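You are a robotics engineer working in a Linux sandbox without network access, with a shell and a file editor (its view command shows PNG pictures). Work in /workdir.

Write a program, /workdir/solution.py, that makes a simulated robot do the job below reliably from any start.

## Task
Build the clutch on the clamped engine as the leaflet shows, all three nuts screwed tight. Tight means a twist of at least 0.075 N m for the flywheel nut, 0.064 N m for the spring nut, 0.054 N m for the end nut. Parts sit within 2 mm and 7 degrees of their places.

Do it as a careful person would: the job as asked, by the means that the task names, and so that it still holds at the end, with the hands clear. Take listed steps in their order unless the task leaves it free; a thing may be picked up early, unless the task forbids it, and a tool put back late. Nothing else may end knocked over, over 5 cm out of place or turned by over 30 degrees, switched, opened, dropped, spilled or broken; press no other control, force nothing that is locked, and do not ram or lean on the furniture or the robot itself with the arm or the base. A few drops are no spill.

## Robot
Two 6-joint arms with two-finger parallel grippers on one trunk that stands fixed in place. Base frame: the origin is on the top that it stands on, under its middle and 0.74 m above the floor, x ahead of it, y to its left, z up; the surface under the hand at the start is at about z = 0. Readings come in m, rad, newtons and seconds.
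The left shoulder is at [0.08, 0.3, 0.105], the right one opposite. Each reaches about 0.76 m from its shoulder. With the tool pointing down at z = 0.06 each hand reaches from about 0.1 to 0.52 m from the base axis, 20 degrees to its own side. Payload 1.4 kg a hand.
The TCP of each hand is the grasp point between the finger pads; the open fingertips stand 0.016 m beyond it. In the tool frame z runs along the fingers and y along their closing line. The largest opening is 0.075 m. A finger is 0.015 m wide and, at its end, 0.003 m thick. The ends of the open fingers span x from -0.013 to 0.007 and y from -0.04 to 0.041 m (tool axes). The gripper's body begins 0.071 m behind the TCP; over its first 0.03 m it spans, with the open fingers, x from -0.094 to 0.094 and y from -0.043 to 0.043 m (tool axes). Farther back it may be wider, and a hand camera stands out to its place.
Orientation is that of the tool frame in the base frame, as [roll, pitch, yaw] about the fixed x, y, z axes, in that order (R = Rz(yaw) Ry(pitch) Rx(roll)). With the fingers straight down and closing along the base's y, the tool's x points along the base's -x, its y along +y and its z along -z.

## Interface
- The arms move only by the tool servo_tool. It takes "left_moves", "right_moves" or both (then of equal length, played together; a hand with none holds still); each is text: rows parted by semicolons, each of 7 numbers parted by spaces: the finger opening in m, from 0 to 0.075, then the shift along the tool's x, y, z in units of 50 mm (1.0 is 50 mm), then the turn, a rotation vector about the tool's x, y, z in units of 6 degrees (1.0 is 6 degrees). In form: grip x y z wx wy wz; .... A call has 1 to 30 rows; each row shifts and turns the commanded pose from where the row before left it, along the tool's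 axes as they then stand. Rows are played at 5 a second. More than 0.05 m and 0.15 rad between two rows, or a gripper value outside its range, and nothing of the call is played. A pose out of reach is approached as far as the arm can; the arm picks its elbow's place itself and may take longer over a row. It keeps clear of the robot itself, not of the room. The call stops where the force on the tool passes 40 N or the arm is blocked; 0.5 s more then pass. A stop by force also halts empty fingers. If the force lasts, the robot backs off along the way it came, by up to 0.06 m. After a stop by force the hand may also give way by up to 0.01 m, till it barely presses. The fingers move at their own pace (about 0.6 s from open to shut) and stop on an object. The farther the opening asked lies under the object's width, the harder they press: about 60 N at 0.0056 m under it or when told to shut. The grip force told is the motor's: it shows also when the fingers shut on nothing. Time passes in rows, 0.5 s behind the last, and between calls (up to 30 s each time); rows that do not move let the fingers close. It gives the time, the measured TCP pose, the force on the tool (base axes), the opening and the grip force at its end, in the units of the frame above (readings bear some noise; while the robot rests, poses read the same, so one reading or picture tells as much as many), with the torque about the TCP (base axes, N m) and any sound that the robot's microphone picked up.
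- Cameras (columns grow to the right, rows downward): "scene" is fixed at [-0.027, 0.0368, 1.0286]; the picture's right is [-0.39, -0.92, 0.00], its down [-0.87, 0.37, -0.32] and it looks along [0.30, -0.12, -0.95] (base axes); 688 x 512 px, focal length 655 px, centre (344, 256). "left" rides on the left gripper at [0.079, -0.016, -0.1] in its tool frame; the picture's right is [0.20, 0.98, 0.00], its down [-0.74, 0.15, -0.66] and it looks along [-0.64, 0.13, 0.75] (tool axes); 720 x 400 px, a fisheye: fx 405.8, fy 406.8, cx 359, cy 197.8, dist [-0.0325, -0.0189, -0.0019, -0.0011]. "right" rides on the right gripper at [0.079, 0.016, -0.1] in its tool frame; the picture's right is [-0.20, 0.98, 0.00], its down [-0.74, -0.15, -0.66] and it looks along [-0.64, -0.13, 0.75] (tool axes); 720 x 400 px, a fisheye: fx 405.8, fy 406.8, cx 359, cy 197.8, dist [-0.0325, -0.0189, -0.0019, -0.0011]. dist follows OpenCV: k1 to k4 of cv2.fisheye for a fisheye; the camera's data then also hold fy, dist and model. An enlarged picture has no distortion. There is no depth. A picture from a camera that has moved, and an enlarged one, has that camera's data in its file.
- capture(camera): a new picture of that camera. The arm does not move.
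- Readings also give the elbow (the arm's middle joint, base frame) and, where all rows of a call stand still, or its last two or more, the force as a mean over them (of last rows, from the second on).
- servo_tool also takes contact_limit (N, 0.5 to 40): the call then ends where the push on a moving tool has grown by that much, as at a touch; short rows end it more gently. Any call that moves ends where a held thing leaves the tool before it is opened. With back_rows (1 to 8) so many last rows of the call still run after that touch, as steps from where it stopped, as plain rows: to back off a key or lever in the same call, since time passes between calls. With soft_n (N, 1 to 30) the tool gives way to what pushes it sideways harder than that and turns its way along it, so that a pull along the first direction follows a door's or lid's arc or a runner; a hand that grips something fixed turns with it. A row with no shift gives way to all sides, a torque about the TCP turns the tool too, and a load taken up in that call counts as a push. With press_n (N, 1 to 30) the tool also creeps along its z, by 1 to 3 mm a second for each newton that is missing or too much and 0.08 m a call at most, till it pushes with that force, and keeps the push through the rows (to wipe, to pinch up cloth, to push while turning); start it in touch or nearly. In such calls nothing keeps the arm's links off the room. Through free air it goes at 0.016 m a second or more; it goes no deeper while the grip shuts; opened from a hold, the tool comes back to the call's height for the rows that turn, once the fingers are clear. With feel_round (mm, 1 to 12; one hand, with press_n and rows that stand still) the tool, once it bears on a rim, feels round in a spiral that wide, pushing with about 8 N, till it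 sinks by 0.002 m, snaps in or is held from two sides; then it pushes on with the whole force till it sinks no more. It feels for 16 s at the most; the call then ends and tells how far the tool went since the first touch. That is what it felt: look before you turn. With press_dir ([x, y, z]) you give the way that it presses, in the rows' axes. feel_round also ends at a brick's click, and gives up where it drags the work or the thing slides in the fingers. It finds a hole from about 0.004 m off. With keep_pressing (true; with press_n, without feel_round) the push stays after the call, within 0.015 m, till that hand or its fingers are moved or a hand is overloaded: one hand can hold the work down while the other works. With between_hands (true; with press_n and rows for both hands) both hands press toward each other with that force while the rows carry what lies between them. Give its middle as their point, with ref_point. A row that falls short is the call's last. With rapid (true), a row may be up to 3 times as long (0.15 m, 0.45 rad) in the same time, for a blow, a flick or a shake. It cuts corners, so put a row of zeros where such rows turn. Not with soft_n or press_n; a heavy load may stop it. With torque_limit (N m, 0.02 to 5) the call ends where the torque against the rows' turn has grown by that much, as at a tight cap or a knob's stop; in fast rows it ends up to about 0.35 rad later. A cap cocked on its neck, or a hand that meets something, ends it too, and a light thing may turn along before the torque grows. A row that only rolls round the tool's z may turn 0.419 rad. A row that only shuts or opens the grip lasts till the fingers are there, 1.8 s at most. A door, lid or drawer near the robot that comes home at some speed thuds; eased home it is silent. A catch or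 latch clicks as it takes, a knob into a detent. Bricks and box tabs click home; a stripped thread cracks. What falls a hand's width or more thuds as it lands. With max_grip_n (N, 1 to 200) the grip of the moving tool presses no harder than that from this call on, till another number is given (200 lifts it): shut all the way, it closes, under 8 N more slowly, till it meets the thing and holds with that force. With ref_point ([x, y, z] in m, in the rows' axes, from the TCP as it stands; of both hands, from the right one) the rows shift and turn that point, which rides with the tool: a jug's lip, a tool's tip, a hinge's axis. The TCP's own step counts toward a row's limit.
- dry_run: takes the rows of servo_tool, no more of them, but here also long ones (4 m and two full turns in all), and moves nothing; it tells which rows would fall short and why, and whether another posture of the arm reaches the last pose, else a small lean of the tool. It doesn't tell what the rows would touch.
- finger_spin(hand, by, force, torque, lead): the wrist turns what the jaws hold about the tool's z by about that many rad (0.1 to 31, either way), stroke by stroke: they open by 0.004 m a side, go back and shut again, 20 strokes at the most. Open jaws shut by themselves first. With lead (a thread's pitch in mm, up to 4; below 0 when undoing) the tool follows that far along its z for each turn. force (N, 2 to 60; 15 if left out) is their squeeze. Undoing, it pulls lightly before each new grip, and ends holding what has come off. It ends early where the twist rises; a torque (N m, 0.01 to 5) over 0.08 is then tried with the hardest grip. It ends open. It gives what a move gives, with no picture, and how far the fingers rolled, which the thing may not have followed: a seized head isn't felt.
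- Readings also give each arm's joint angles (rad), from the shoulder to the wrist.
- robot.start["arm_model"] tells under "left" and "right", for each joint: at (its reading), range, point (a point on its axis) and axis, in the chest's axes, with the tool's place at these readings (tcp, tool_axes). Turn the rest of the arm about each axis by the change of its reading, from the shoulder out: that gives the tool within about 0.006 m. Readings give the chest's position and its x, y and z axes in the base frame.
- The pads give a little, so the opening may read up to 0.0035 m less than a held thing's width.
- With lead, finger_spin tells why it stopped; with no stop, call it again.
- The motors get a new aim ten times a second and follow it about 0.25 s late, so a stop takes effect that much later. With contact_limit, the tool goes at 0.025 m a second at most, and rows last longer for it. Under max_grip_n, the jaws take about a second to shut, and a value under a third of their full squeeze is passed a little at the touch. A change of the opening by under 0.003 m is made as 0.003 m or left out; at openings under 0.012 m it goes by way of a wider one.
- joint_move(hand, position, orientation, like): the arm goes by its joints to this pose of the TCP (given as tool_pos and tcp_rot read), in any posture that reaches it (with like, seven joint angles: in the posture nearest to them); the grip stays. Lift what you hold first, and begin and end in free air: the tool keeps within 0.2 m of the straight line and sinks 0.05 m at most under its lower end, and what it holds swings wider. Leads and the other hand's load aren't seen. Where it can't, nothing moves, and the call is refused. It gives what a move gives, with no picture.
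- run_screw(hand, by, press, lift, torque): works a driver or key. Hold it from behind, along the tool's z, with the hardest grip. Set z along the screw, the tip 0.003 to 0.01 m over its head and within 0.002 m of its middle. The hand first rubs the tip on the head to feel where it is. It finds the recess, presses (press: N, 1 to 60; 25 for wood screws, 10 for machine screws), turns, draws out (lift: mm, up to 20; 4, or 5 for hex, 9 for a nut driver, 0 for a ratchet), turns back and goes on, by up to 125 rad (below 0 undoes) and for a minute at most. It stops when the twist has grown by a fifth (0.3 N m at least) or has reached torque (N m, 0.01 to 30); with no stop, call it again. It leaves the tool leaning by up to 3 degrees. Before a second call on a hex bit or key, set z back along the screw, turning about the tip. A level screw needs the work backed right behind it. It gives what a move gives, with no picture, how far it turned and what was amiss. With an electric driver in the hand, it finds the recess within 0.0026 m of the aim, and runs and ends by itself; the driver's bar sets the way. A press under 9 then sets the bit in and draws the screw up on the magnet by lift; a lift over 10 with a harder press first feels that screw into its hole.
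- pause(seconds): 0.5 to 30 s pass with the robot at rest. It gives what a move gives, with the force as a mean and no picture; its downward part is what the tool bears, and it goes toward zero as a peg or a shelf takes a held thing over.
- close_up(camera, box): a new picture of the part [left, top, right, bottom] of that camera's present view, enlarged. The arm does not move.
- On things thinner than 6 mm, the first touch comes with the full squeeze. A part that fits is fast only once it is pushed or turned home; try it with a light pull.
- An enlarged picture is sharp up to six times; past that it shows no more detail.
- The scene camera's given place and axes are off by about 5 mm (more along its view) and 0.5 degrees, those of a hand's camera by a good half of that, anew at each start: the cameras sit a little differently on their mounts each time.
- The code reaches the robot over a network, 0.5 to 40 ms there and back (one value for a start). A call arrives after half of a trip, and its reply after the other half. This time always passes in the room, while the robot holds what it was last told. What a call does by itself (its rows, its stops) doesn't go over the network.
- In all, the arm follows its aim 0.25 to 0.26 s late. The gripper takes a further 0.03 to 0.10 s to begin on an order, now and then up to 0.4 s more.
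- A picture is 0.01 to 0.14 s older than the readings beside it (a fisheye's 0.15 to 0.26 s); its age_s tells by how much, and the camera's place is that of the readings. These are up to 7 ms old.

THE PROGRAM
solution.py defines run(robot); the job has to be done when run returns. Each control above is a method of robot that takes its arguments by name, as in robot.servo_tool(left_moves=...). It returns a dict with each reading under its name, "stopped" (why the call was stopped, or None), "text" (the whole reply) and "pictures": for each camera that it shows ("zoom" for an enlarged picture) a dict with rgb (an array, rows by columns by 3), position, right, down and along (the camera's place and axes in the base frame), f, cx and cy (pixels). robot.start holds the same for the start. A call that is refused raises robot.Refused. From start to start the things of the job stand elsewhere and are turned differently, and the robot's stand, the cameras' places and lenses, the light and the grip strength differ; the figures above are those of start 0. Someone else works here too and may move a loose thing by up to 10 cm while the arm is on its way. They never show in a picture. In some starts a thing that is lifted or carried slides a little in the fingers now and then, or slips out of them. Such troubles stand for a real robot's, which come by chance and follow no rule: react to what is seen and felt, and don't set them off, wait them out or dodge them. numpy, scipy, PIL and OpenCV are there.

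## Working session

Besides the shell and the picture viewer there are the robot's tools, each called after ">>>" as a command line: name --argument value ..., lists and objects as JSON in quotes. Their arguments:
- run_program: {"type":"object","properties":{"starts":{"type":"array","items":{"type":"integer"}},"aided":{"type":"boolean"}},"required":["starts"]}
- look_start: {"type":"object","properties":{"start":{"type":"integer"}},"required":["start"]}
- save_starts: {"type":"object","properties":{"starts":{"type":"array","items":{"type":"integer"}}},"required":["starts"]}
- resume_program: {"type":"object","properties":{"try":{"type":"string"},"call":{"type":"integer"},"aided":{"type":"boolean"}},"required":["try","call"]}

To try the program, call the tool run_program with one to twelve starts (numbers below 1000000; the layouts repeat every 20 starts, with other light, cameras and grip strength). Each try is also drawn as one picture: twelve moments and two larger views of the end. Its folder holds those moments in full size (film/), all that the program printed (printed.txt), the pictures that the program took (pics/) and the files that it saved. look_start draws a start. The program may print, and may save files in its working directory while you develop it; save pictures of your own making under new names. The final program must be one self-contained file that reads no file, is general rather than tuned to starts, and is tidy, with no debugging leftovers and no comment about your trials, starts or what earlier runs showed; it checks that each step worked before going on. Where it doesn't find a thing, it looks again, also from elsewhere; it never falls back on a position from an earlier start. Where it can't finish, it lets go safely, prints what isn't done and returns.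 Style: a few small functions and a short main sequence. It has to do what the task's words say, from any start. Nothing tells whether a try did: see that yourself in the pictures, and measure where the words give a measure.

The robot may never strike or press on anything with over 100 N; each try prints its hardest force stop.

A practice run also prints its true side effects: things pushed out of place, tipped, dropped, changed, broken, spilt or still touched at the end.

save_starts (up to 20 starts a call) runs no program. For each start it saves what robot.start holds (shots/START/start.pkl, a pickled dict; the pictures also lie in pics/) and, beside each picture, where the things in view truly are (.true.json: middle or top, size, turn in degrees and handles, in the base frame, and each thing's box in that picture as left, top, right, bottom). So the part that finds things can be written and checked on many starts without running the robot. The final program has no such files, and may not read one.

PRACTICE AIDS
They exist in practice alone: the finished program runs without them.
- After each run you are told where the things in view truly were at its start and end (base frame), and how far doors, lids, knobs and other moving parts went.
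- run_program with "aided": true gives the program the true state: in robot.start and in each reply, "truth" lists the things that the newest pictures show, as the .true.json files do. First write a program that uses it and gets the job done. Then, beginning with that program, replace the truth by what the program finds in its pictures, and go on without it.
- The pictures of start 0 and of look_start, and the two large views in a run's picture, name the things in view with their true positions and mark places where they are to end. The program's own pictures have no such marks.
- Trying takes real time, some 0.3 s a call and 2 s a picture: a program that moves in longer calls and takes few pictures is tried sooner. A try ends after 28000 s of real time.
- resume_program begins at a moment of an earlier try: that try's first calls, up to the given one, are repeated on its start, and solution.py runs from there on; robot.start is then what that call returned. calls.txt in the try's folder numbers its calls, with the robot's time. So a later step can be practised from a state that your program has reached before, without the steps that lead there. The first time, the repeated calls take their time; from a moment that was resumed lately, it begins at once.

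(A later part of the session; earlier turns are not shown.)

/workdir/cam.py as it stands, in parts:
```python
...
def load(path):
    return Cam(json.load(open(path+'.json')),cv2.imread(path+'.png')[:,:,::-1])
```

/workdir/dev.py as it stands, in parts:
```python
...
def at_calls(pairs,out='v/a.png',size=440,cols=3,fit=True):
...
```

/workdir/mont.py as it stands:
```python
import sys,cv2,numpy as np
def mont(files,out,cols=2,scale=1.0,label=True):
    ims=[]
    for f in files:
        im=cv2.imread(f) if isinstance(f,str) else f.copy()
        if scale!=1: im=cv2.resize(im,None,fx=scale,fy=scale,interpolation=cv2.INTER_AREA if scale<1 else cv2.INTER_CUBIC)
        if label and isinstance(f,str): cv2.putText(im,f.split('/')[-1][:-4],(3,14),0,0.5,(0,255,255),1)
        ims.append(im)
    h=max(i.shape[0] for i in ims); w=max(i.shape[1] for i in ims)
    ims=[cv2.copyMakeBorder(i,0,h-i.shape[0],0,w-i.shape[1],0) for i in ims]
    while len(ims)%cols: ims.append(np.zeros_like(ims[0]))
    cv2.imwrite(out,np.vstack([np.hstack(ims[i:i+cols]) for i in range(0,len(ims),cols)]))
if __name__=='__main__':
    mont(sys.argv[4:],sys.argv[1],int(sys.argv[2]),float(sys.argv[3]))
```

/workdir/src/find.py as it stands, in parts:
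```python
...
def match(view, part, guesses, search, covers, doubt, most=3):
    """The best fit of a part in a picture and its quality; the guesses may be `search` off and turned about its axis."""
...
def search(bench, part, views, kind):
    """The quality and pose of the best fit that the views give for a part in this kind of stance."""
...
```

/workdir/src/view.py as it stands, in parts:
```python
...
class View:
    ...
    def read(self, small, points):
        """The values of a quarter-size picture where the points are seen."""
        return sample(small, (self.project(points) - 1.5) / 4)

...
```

View /workdir/v/a.png

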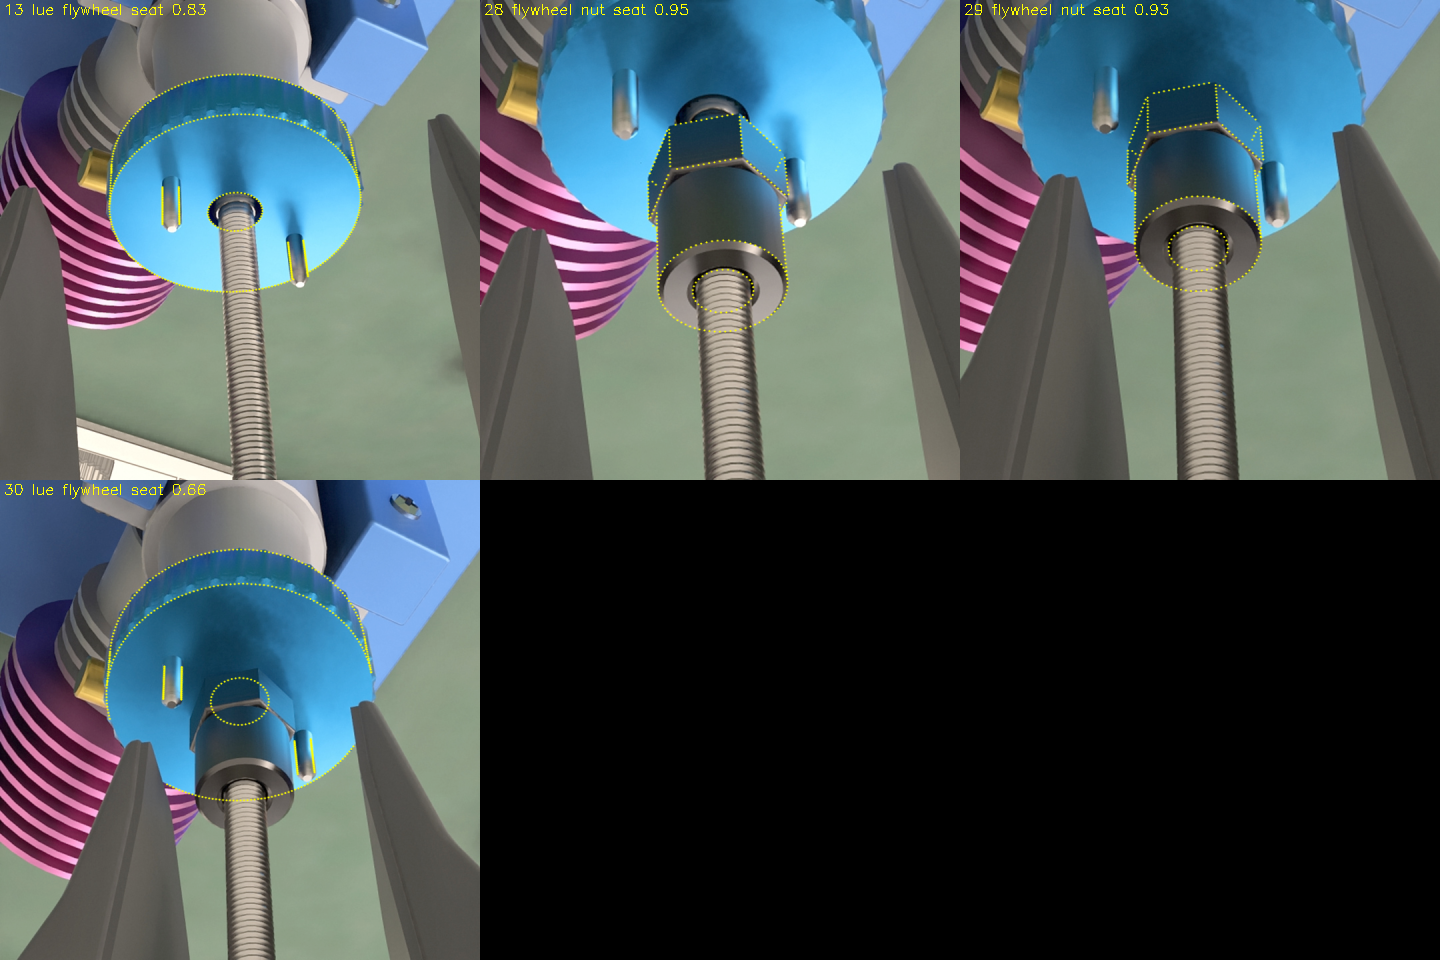

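```bash
cd /workdir; cat > /tmp/t.py <<'EOF'
import sys; sys.path.insert(0,'/workdir')
from dev import *
at_calls([('034_start17',(311,317,336,375,424,483))],size=480,cols=3,fit=False)
for k in ('03','04'):
    s=pickle.load(open(f'/workdir/runs/034_start17/state_{k}.pkl','rb')); print({n:(t['yaw'],t['centre']) for n,t in s[7].items() if 'fly' in n or 'plate' in n or 'collet' in n})
EOF
./py /tmp/t.py; grep stroke runs/034_start17/log.txt | cut -c1-160
```

```text
{'brass collet': (-74.0, [0.285, -0.13, 0.088]), 'blue flywheel': (-98.0, [0.284, -0.13, 0.094]), 'pressure plate': (25.0, [0.226, -0.015, 0.019]), 'flywheel nut': (-171.0, [0.285, -0.13, 0.103])}
{'brass collet': (-108.0, [0.285, -0.13, 0.088]), 'blue flywheel': (-52.0, [0.286, -0.131, 0.094]), 'pressure plate': (-99.0, [0.284, -0.129, 0.101]), 'flywheel nut': (-171.0, [0.285, -0.13, 0.103])}
[204 380]   stroke 1.7 0 48 0.112 None 0.011 48.4 yaw -97 [ -0.71  -0.5  111.5 ] [ -0.45  -0.3  111.39] 110.7 <z99 y-4 t0>
[211 401]   stroke 1.7 0 48 0.112 None 0.011 49.8 yaw -97 [ -0.14   0.66 110.26] [ -0.19  -0.72 110.13] 110.2 <z98 y161 t0>
[217 419]   stroke 1.7 0 48 0.112 None 0.011 47.3 yaw -97 [ -0.28   0.4  109.18] [ -0.34  -0.48 109.  ] 109.8 <z98 y-32 t0>
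[224 440]   stroke 1.7 0 48 0.112 None 0.011 46.4 yaw -97 [ -0.57  -0.51 110.07] [ -0.18  -0.31 109.46] 109.4 <z97 y136 t0>
[230 460]   stroke 1.7 0 48 0.112 None 0.011 47.2 yaw -97 [  0.45   0.1  108.13] [ -0.22  -0.72 107.69] 108.9 <z97 y-55 t0>
[238 482]   stroke 1.7 0 48 0.112 None 0.011 50.5 yaw -97 [ -0.7   -0.18 108.03] [  0.09  -0.99 107.86] 108.5 <z97 y109 t0>
[244 504]   stroke 1.7 0 48 0.112 None 0.011 47.4 yaw -96 [  1.     0.32 108.01] [  0.    -0.9  107.73] 108.1 <z96 y-83 t0>
[250 522]   stroke 1.7 0 48 0.112 None 0.011 47.7 yaw -97 [ -0.79   0.5  107.89] [  0.02  -1.25 107.52] 107.6 <z96 y86 t0>
[257 545]   stroke 1.7 0 48 0.112 None 0.011 50.6 yaw -96 [ -0.53   0.33 107.88] [  0.11  -0.67 107.16] 107.2 <z95 y-109 t0>
[265 567]   stroke 1.7 0 48 0.112 None 0.011 47.1 yaw -97 [ -0.04   0.7  107.  ] [ -0.27  -0.79 106.91] 106.8 <z95 y58 t0>
[271 588]   stroke 1.7 0 48 0.112 None 0.011 39.6 yaw -96 [ -0.29  -0.48 105.26] [ -0.42  -0.03 105.14] 106.3 <z94 y-134 t0>
[277 605]   stroke 1.7 0 48 0.112 row 10 0.011 46.3 yaw 38 [  0.5   -0.33 106.35] [  0.27  -0.33 106.22] 105.9 <z94 y-172 t0>
[284 615]   stroke 1.7 0 48 0.112 row 3  0.011 50.1 yaw 88 [  0.01  -0.52 105.02] [  0.05   0.26 105.01] 105.5 <z94 y-171 t0>
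```

View /workdir/v/a.png

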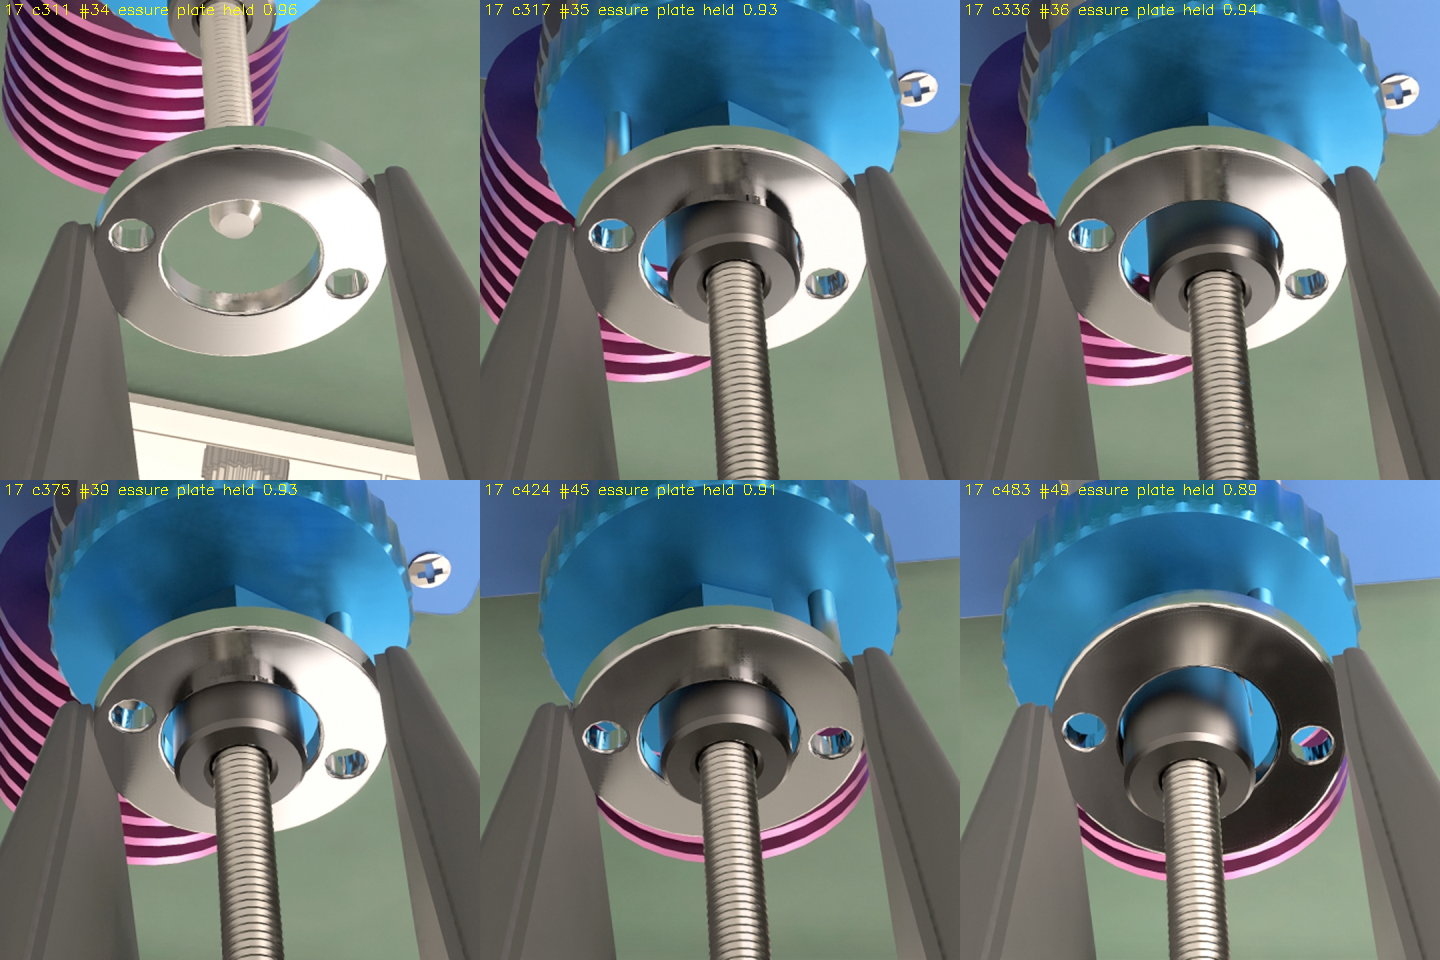

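```bash
cd /workdir; cat > /tmp/s2.py <<'EOF'
import glob,re,sys,collections
import numpy as np
for f in sorted(glob.glob('/workdir/runs/03[024]_*/log.txt'))+sorted(sum((glob.glob(f'/workdir/runs/{r}_*/log.txt') for r in sys.argv[1:]),[])):
    L=open(f).read().split('\n'); part=None; off=None; out=collections.defaultdict(list); n=0
    for l in L:
        m=re.match(r'\[\d+ \d+\] (.*) grip ',l)
        if m: part=m.group(1)
        m=re.search(r'off \[(.*?)\] <err (\S+) (\S+)',l)
        if m: off=np.array(m.group(1).split(),float); n+=1
        m=re.search(r'pressed (\S+) (\S+) (\S+) ',l)
        if m:
            s,z,h=map(float,m.groups()); ok=h<z+2.5
            if part in('pressure plate','yellow clutch shoe') and z<101 or part and 'pinion' in part and z<133:
                if s==0 and n: out[part[-5:] if 'pinion' not in part else part[:5]].append(f'({n}:{np.hypot(*off[:2]):.1f})'+('+' if ok else '-'))
                elif s: out[part[-5:] if 'pinion' not in part else part[:5]].append('W' if ok else 'w')
            n=0
    print(f.split('/')[-2],' | '.join(k+' '+''.join(v)[:40] for k,v in out.items()))
EOF
./py /tmp/s2.py
```

```text
030_start1 plate (4:0.7)-wW |  shoe (2:0.4)+ | large (4:1.4)+ | small (4:0.2)+
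030_start15 plate (2:0.5)+ |  shoe (1:0.4)-ww(2:0.3)+ | large (1:0.4)+ | small (4:0.2)+
030_start2 plate (3:0.3)+ |  shoe (3:0.4)-W | large (3:0.2)+ | small (1:0.0)+
030_start4 plate (2:0.3)+ |  shoe (4:0.3)+ | large (3:0.4)+ | small (4:0.5)+
030_start5 plate (2:0.4)+ |  shoe (1:0.2)+ | large (2:0.2)+ | small (3:0.1)+
030_start6 plate (3:0.2)+ |  shoe (4:0.4)+ | large (1:0.4)+ | small (4:0.8)+
032_start10 plate (2:0.4)-W |  shoe (4:0.4)-W | large (1:0.3)+ | small (2:0.3)+
032_start11 plate (4:0.5)-W
032_start13 plate (4:0.4)-wW |  shoe (4:1.1)-W | large (2:0.4)+ | small (1:0.3)+
032_start14 plate (4:0.4)+ |  shoe (4:0.4)+ | large (1:0.4)+ | small (4:0.5)+
032_start16 plate (2:0.5)+ |  shoe (3:0.5)+ | large (1:0.4)+ | small (2:0.4)+
032_start7 plate (1:0.4)+ |  shoe (2:0.5)-ww(2:0.1)-wW | large (2:0.2)+ | small (1:0.3)+
032_start8 plate (4:0.4)+ |  shoe (2:0.3)+ | large (2:0.1)+ | small (1:0.4)-ww(3:0.1)-ww(2:0.4)-ww(4:0.7)-ww
034_start11 plate (4:0.4)+ |  shoe (3:0.1)+ | large (1:0.4)+ | small (3:0.1)+
034_start17 plate (4:1.1)-ww(2:0.4)-ww(2:0.3)-ww(4:0.4)-ww |  shoe (4:5.1)-ww(1:0.2)-ww(1:0.2)-ww(4:0.6)-ww
034_start18 plate (1:0.4)+ |  shoe (1:0.2)+ | large (2:0.4)+ | small (2:0.2)+
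034_start3 plate (4:1.7)-wW |  shoe (4:0.8)-W | large (2:0.3)+ | small (2:0.1)+
034_start7 plate (3:0.1)+ |  shoe (3:0.4)+ | large (1:0.2)+ | small (1:0.4)+
034_start8 plate (4:0.4)+ |  shoe (2:0.2)+ | large (4:1.3)+ | small (2:0.3)+
034_start9 plate (2:0.1)+ |  shoe (2:0.3)+ | large (3:0.5)+ | small (1:0.2)+
```

```bash
cd /workdir; grep -v "engine\|   search\|lookout" runs/034_start17/log.txt | sed -n '/^\[82[0-9] /,$p' | cut -c1-175 | head -64; grep -h "on shaft \(pressure\|yellow\|two\|large\|small\)" runs/034_*/log.txt | cut -c1-150 | sort -k5,6 | head -40
```

```text
[821 1615]   pressed 0.5 96.0 100.0 [-4.3 -3.6  0.5] <err 0.1 -0.5 -0.6 yaw -0 z99 t7>
[823 1621]   pressed 1.0 96.0 98.3 [-5.1 -3.6 -0.2] <err 0.7 -0.3 -1.3 yaw 0 z95 t14>
[824 1621]   held 0.93 [ 0.24  0.34 -0.04 11.49 -7.51  1.28] y 0.18 0.026 <err 0.7 -0.4 -1.4 yaw 0 z95 t14>
[827 1624]   held 0.9 [-0.03  0.03  0.2   1.83  0.16  0.05] y 0.2 0.026 <err -0.3 -1.9 -0.1 yaw -0 z105 t2>
[828 1624]   off [-0.94  0.34  0.35  1.71 -0.92  0.28] <err -0.3 -0.4 0.3 yaw -0 z105 t2>
[831 1627]   off [-0.12 -0.12 -0.42 -0.3   0.07 -0.11] <err 0.2 -0.2 0.5 yaw 0 z105 t0>
[832 1628]   pressed 0 97.2 100.5 [5.8 1.4 5.3] <err -0.4 1.1 -0.1 yaw 0 z98 t8>
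[834 1634]   pressed 0.5 97.2 99.2 [-2.  -1.3  1.4] <err -0.6 0.9 -0.4 yaw 1 z96 t11>
[835 1634]   held 0.93 [ 0.4   0.24 -0.42  7.54 -9.06  0.27] y 0.08 0.026 <err -0.6 0.7 -0.8 yaw 0 z96 t11>
[838 1637]   held 0.94 [ 0.02  0.05  0.08  1.16 -1.59 -0.02] y 0.11 0.026 <err -0.0 0.8 -0.7 yaw -0 z106 t1>
[839 1637]   off [ 0.14 -0.9   0.34  1.34 -0.89  0.03] <err -0.2 0.3 -0.8 yaw -1 z106 t1>
[842 1641]   off [-0.4   0.72 -0.54 -0.37 -0.17 -0.03] <err 0.5 -0.4 -0.6 yaw 0 z105 t1>
[845 1644]   off [ 0.58 -0.75  0.03 -0.11 -0.06  0.07] <err -0.1 -0.1 -0.1 yaw -0 z105 t1>
[848 1647]   off [0.09 0.11 0.01 0.08 0.08 0.09] <err -0.2 0.2 -0.1 yaw -0 z106 t1>
[849 1648]   pressed 0 97.9 101.8 [1.6 0.4 3.4] <err 0.3 0.1 -0.8 yaw -0 z102 t1>
[851 1655]   pressed 0.5 97.9 100.1 [-2.4 -0.1  0. ] <err -0.1 0.9 -0.5 yaw -1 z99 t6>
[852 1655]   held 0.87 [ 0.    0.16  0.6   5.36 -2.53  0.71] y 0.17 0.026 <err -0.0 0.9 0.1 yaw 0 z99 t6>
[856 1657]   on shaft pressure plate 0.0 0.74 0.91 [ -0.79   0.84  99.02  -1.58  -0.15 -97.32] z 92.1 <err 1.0 -1.0 -7.5 yaw 2 z96 t12>
[856 1657] STATE 04 call 856 real 1495 cpu 351
[859 1664] yellow clutch shoe grip 1.19 lean 15 open 0.043 [0.   0.   0.04]
[863 1678]   inspect 0.95 0.68 [ 0.68 -0.96  0.76 -0.07 -0.02  0.33] <err -0.5 -1.4 0.2 yaw -0 z17 t0>
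[867 1682]   inspect 0.94 0.67 [ 0.31  0.22 -0.02  0.09 -0.16  0.21] <err -0.5 -1.0 0.1 yaw 0 z17 t0>
[869 1685]   at [ 0.16 -0.27  0.39  0.03  0.01 -0.12] [ 0.2 -0.2 -0.5]
[873 1690]   held 0.89 [-0.22  0.17  0.26 -0.33  0.18 -0.52] y 0.21 0.026 <err -0.2 -0.3 0.7 yaw 1 z52 t0>
[878 1705]   held 0.88 [-0.05 -0.03 -0.31  0.15  0.04 -0.13] y 0.17 0.026 <err -0.0 0.6 0.1 yaw 0 z148 t0>
[879 1705]   off [ 0.43 -0.04 -1.42  0.22 -0.14 -0.57] <err -0.1 0.6 -0.6 yaw -0 z148 t0>
[880 1707]   pressed 0 138.9 138.3 [-1.1 -0.2  0.2] <err 0.2 -0.1 -1.3 yaw -1 z139 t0>
[881 1710]   pressed 0 105.5 111.2 [-1.5  0.6  5.4] <err 0.1 -0.2 -1.4 yaw -0 z112 t1>
[883 1716]   pressed 0.5 105.5 111.4 [0.1 1.6 4.8] <err -0.5 0.7 -1.2 yaw 0 z112 t2>
[885 1722]   pressed 1.0 105.5 111.0 [-0.5  1.2  4.5] <err 0.3 0.0 -1.6 yaw 0 z112 t1>
[888 1724]   held 0.89 [-0.01  0.04  0.16 -0.12 -0.15 -0.12] y 0.14 0.026 <err 0.4 0.1 -1.1 yaw -1 z112 t1>
[889 1724]   off [-2.84  3.02  6.63  1.41  0.33  0.15] <err 0.4 0.4 -0.5 yaw -0 z112 t1>
[892 1728]   off [-2.79  3.1   6.61  1.62  1.05  0.17] <err -0.6 0.3 -0.5 yaw -0 z112 t1>
[895 1731]   off [-2.73  3.46  5.86  1.44  0.81  0.45] <err -0.2 0.2 -1.2 yaw -0 z112 t1>
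[898 1734]   off [-2.36  4.53  2.47  1.43  0.36  0.02] <err -0.2 -0.3 -2.6 yaw 0 z107 t13>
[901 1739]   pressed 0 97.0 103.4 [ 2.   2.9 18.4] <err -1.5 0.8 -6.2 yaw -1 z102 t25>
[903 1745]   pressed 0.5 97.0 104.0 [ 1.   2.3 18.5] <err -0.8 1.0 -5.6 yaw -0 z102 t25>
[905 1751]   pressed 1.0 97.0 103.5 [-1.2  3.9 18.7] <err -0.1 0.7 -6.1 yaw -1 z102 t25>
[908 1754]   held 0.88 [  0.39  -1.16   5.08 -24.67 -10.58  -0.8 ] y 0.15 0.026 <err -0.7 0.8 -0.2 yaw 0 z102 t26>
[909 1754]   off [ -1.39   1.24   3.87 -24.05 -10.19  -0.75] <err 0.4 0.0 -0.5 yaw -0 z102 t26>
[910 1754] TROUBLE row 1 steps farther than a row can; nothing moved <z102 y-97 t26>
[911 1757] lay [  78.   -168.      9.36] tilt 16
[911 1757] TROUBLE there is no free way to a pose <z111 y-97 t29>
[912 1771] lay [  78.   -168.      9.36] tilt 16
[913 1774]   STOP None right hand out of reach, approached as far as the arm can: row 2 (row 2: joint 4 at its end (1 is at the shoulder); short by 0.014 m and 0.017 rad) | ri
[918 1787]   down [ 0.62 -0.07 -0.68 -0.27  0.15 -0.06] [0.37 0.86 1.74]
[921 1790]   inspect 0.93 0.97 [ 0.69  0.09  2.09  0.88 -1.33 -0.84] <err -0.2 0.2 1.5 yaw -0 z0 t0>
[921 1790] yellow clutch shoe grip 1.15 lean 11 open 0.043 [0.   0.   0.05]
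[925 1799]   inspect 0.98 0.92 [-0.9   1.54 -1.4  -0.74  1.44 -0.31] <err 0.4 -1.4 0.1 yaw -1 z0 t0>
[929 1804]   inspect 0.97 0.85 [ 0.24 -0.19 -0.42  0.09 -0.03  0.09] <err 0.2 -1.2 -0.3 yaw -0 z0 t0>
[931 1807]   at [ 0.21 -0.01  0.27 -0.16  0.03 -0.15] [-0.6  0.5  2.6]
[935 1813]   held 0.91 [ 0.11 -0.61 -0.39  0.07  0.06  0.22] y 0.19 0.026 <err -0.0 -1.4 0.8 yaw -0 z48 t1>
[939 1821]   held 0.92 [ 0.03  0.06 -0.09  0.   -0.15 -0.22] y 0.17 0.026 <err 0.3 0.4 0.4 yaw 0 z148 t1>
[940 1821]   off [ 0.58  0.02 -0.48 -0.54 -0.01 -0.52] <err -0.0 0.4 -0.7 yaw -0 z148 t1>
[941 1823]   pressed 0 138.9 137.1 [ 0.   0.9 -0.3] <err -0.3 0.6 -0.5 yaw 0 z137 t0>
[942 1826]   pressed 0 105.5 105.3 [1.6 1.6 1. ] <err -0.4 0.6 -0.3 yaw 0 z105 t0>
[945 1828]   held 0.92 [-0.02 -0.13  0.12 -0.14 -0.01  0.16] y 0.19 0.026 <err -0.5 0.7 -0.2 yaw -0 z105 t0>
[946 1828]   off [-0.21 -0.12 -0.01 -0.03  0.2   0.05] <err -0.1 0.2 -0.1 yaw -0 z105 t0>
[947 1830]   pressed 0 97.0 103.6 [1.8 1.1 7.5] <err -0.3 -0.2 0.0 yaw 1 z102 t9>
[949 1836]   pressed 0.5 97.0 103.1 [1.2 1.2 6.1] <err 0.8 -1.1 -0.5 yaw 0 z101 t11>
[951 1843]   pressed 1.0 97.0 102.8 [ 0.6 -0.3  5.1] <err 0.5 -0.2 -0.8 yaw 0 z101 t10>
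[954 1845]   held 0.89 [ 0.09  0.31  0.18  9.23 -0.18 -0.04] y 0.11 0.026 <err 0.2 -0.3 -0.4 yaw 0 z103 t10>
[955 1845]   off [-0.65  0.78 -0.25  9.57  0.09 -0.08] <err 0.5 -0.3 -0.4 yaw 0 z103 t10>
[956 1845] TROUBLE row 1 steps farther than a row can; nothing moved <z103 y-99 t10>
[589 1141]   on shaft large pinion 0.0 0.84 0.74 [ -0.23   0.25 124.11   0.09  -0.09  74.22] z 124.1 <err 0.0 0.0 0.6 yaw 0 z124 t0>
[625 1236]   on shaft large pinion 0.0 0.9 0.67 [  0.2    0.27 124.32   0.11  -0.02  -2.76] z 124.6 <err -1.0 0.0 1.1 yaw 0 z124 t0>
[631 1253]   on shaft large pinion 0.0 0.85 0.94 [  0.23   0.43 124.01   0.1    0.11  44.1 ] z 124.3 <err 0.0 0.0 0.8 yaw 0 z124 t0>
[634 1225]   on shaft large pinion 0.0 0.87 0.53 [ -0.12  -0.06 124.18   0.03  -0.14  44.36] z 124.1 <err 0.0 0.0 0.6 yaw 0 z124 t0>
[661 1274]   on shaft large pinion 0.0 0.89 0.37 [  0.21  -0.05 123.88   0.09   0.05 -21.9 ] z 124.0 <err 0.0 0.0 0.5 yaw 0 z124 t0>
[671 1242]   on shaft large pinion 0.0 0.93 0.59 [ -0.33   0.01 124.38   0.19  -0.02  17.93] z 124.2 <err 0.0 0.0 0.7 yaw -0 z124 t0>
[315 629]   on shaft pressure plate 0.0 0.89 0.38 [ 0.32 -0.21 94.48  0.5  -0.04 12.78] z 94.4 <err 0.0 0.0 0.8 yaw -0 z94 t0>
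[336 699]   on shaft pressure plate 0.0 0.86 0.45 [-0.11 -0.71 94.27 -0.24 -0.16 40.25] z 94.0 <err 0.0 1.0 0.4 yaw 0 z94 t0>
[360 693]   on shaft pressure plate 0.0 0.94 0.7 [  0.31   0.13  94.25   0.11  -0.28 -29.02] z 94.6 <err 0.0 0.0 1.0 yaw -0 z94 t0>
[365 731]   on shaft pressure plate 0.0 0.8 0.6 [ 0.18  0.14 94.33 -0.11 -0.38 67.81] z 94.5 <err 0.0 0.0 0.9 yaw 1 z94 t0>
[377 765]   on shaft pressure plate 0.0 0.91 0.46 [   0.23    0.18   94.45    0.1     0.02 -119.41] z 94.7 <err 0.0 0.0 1.1 yaw -0 z94 t0>
[382 730]   on shaft pressure plate 0.0 0.8 0.77 [ 0.08 -0.19 94.68 -0.27  0.33 35.47] z 94.6 <err 0.0 0.0 1.0 yaw -1 z94 t0>
[856 1657]   on shaft pressure plate 0.0 0.74 0.91 [ -0.79   0.84  99.02  -1.58  -0.15 -97.32] z 92.1 <err 1.0 -1.0 -7.5 yaw 2 z96 t12>
[626 1188]   on shaft small pinion 0.0 0.93 0.56 [ -0.37  -0.48 131.19   0.14   0.2  -45.7 ] z 130.8 <err 0.0 0.0 0.3 yaw 0 z131 t0>
[663 1282]   on shaft small pinion 0.0 0.92 0.87 [  0.67   0.08 130.62   0.1   -0.01 -62.62] z 131.3 <err 0.0 0.0 0.8 yaw 0 z131 t0>
[665 1264]   on shaft small pinion 0.0 0.93 0.75 [  0.14  -0.18 131.     0.13   0.06 -15.52] z 131.0 <err 0.0 0.0 0.5 yaw 0 z131 t0>
[665 1297]   on shaft small pinion 0.0 0.95 0.77 [  0.92   0.26 130.58  -0.03  -0.02  44.19] z 131.5 <err -1.0 0.0 1.0 yaw 0 z131 t0>
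[699 1324]   on shaft small pinion 0.0 0.91 0.65 [  0.24  -0.13 131.01   0.13  -0.01 -22.05] z 131.1 <err -1.0 0.0 0.6 yaw -0 z131 t0>
[708 1289]   on shaft small pinion 0.0 0.92 0.68 [  0.35   0.24 130.87   0.03   0.17 -42.59] z 131.1 <err 0.0 0.0 0.6 yaw 0 z131 t0>
[554 1095]   on shaft two-speed clutch bell 0.0 0.86 0.55 [ 0.18  0.35 95.48  0.08  0.06 14.23] z 95.8 <err 0.0 0.0 -0.2 yaw -1 z96 t0>
[589 1188]   on shaft two-speed clutch bell 0.0 0.88 0.66 [  0.8    0.36  95.52   0.06   0.15 -62.98] z 96.2 <err 0.0 0.0 0.2 yaw 0 z96 t0>
[592 1203]   on shaft two-speed clutch bell 0.0 0.88 0.72 [  0.52  -0.25  95.52   0.06  -0.09 -15.97] z 95.9 <err 0.0 0.0 -0.1 yaw 0 z96 t0>
[600 1178]   on shaft two-speed clutch bell 0.0 0.89 0.6 [  0.4   -0.16  95.59   0.08  -0.04 -15.41] z 95.8 <err 0.0 0.0 -0.2 yaw 1 z96 t0>
[612 1212]   on shaft two-speed clutch bell 0.0 0.79 0.56 [ 0.89  0.45 95.76 -0.05 -0.1  97.95] z 96.3 <err 0.0 0.0 0.3 yaw -0 z96 t0>
[634 1197]   on shaft two-speed clutch bell 0.0 0.84 0.58 [ 0.52 -0.23 95.76 -0.04  0.15 17.59] z 96.0 <err 0.0 0.0 -0.0 yaw 1 z96 t0>
[357 686]   on shaft yellow clutch shoe 0.0 0.86 0.38 [ 0.69  0.32 96.95  0.44 -0.18 12.67] z 97.7 <err 0.0 0.0 1.1 yaw -0 z97 t0>
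[386 764]   on shaft yellow clutch shoe 0.0 0.83 0.5 [ 0.44 -0.12 96.95  0.02 -0.31 40.83] z 97.3 <err 0.0 0.0 0.7 yaw -0 z97 t0>
[402 752]   on shaft yellow clutch shoe 0.0 0.79 0.48 [  0.59   0.27  97.21   0.29  -0.18 148.91] z 97.8 <err -1.0 0.0 1.2 yaw -2 z97 t0>
[405 783]   on shaft yellow clutch shoe 0.0 0.79 0.35 [-0.11 -0.14 97.3   0.02 -0.17  2.12] z 97.2 <err 0.0 0.0 0.6 yaw -65 z97 t0>
[414 812]   on shaft yellow clutch shoe 0.0 0.88 0.87 [ 0.76  0.03 97.14  0.16  0.17 60.04] z 97.9 <err -1.0 0.0 1.3 yaw 0 z97 t0>
[424 783]   on shaft yellow clutch shoe 0.0 0.86 0.68 [ 0.3  -0.06 97.25  0.01 -0.14 35.62] z 97.5 <err 0.0 0.0 0.9 yaw -0 z97 t0>
```

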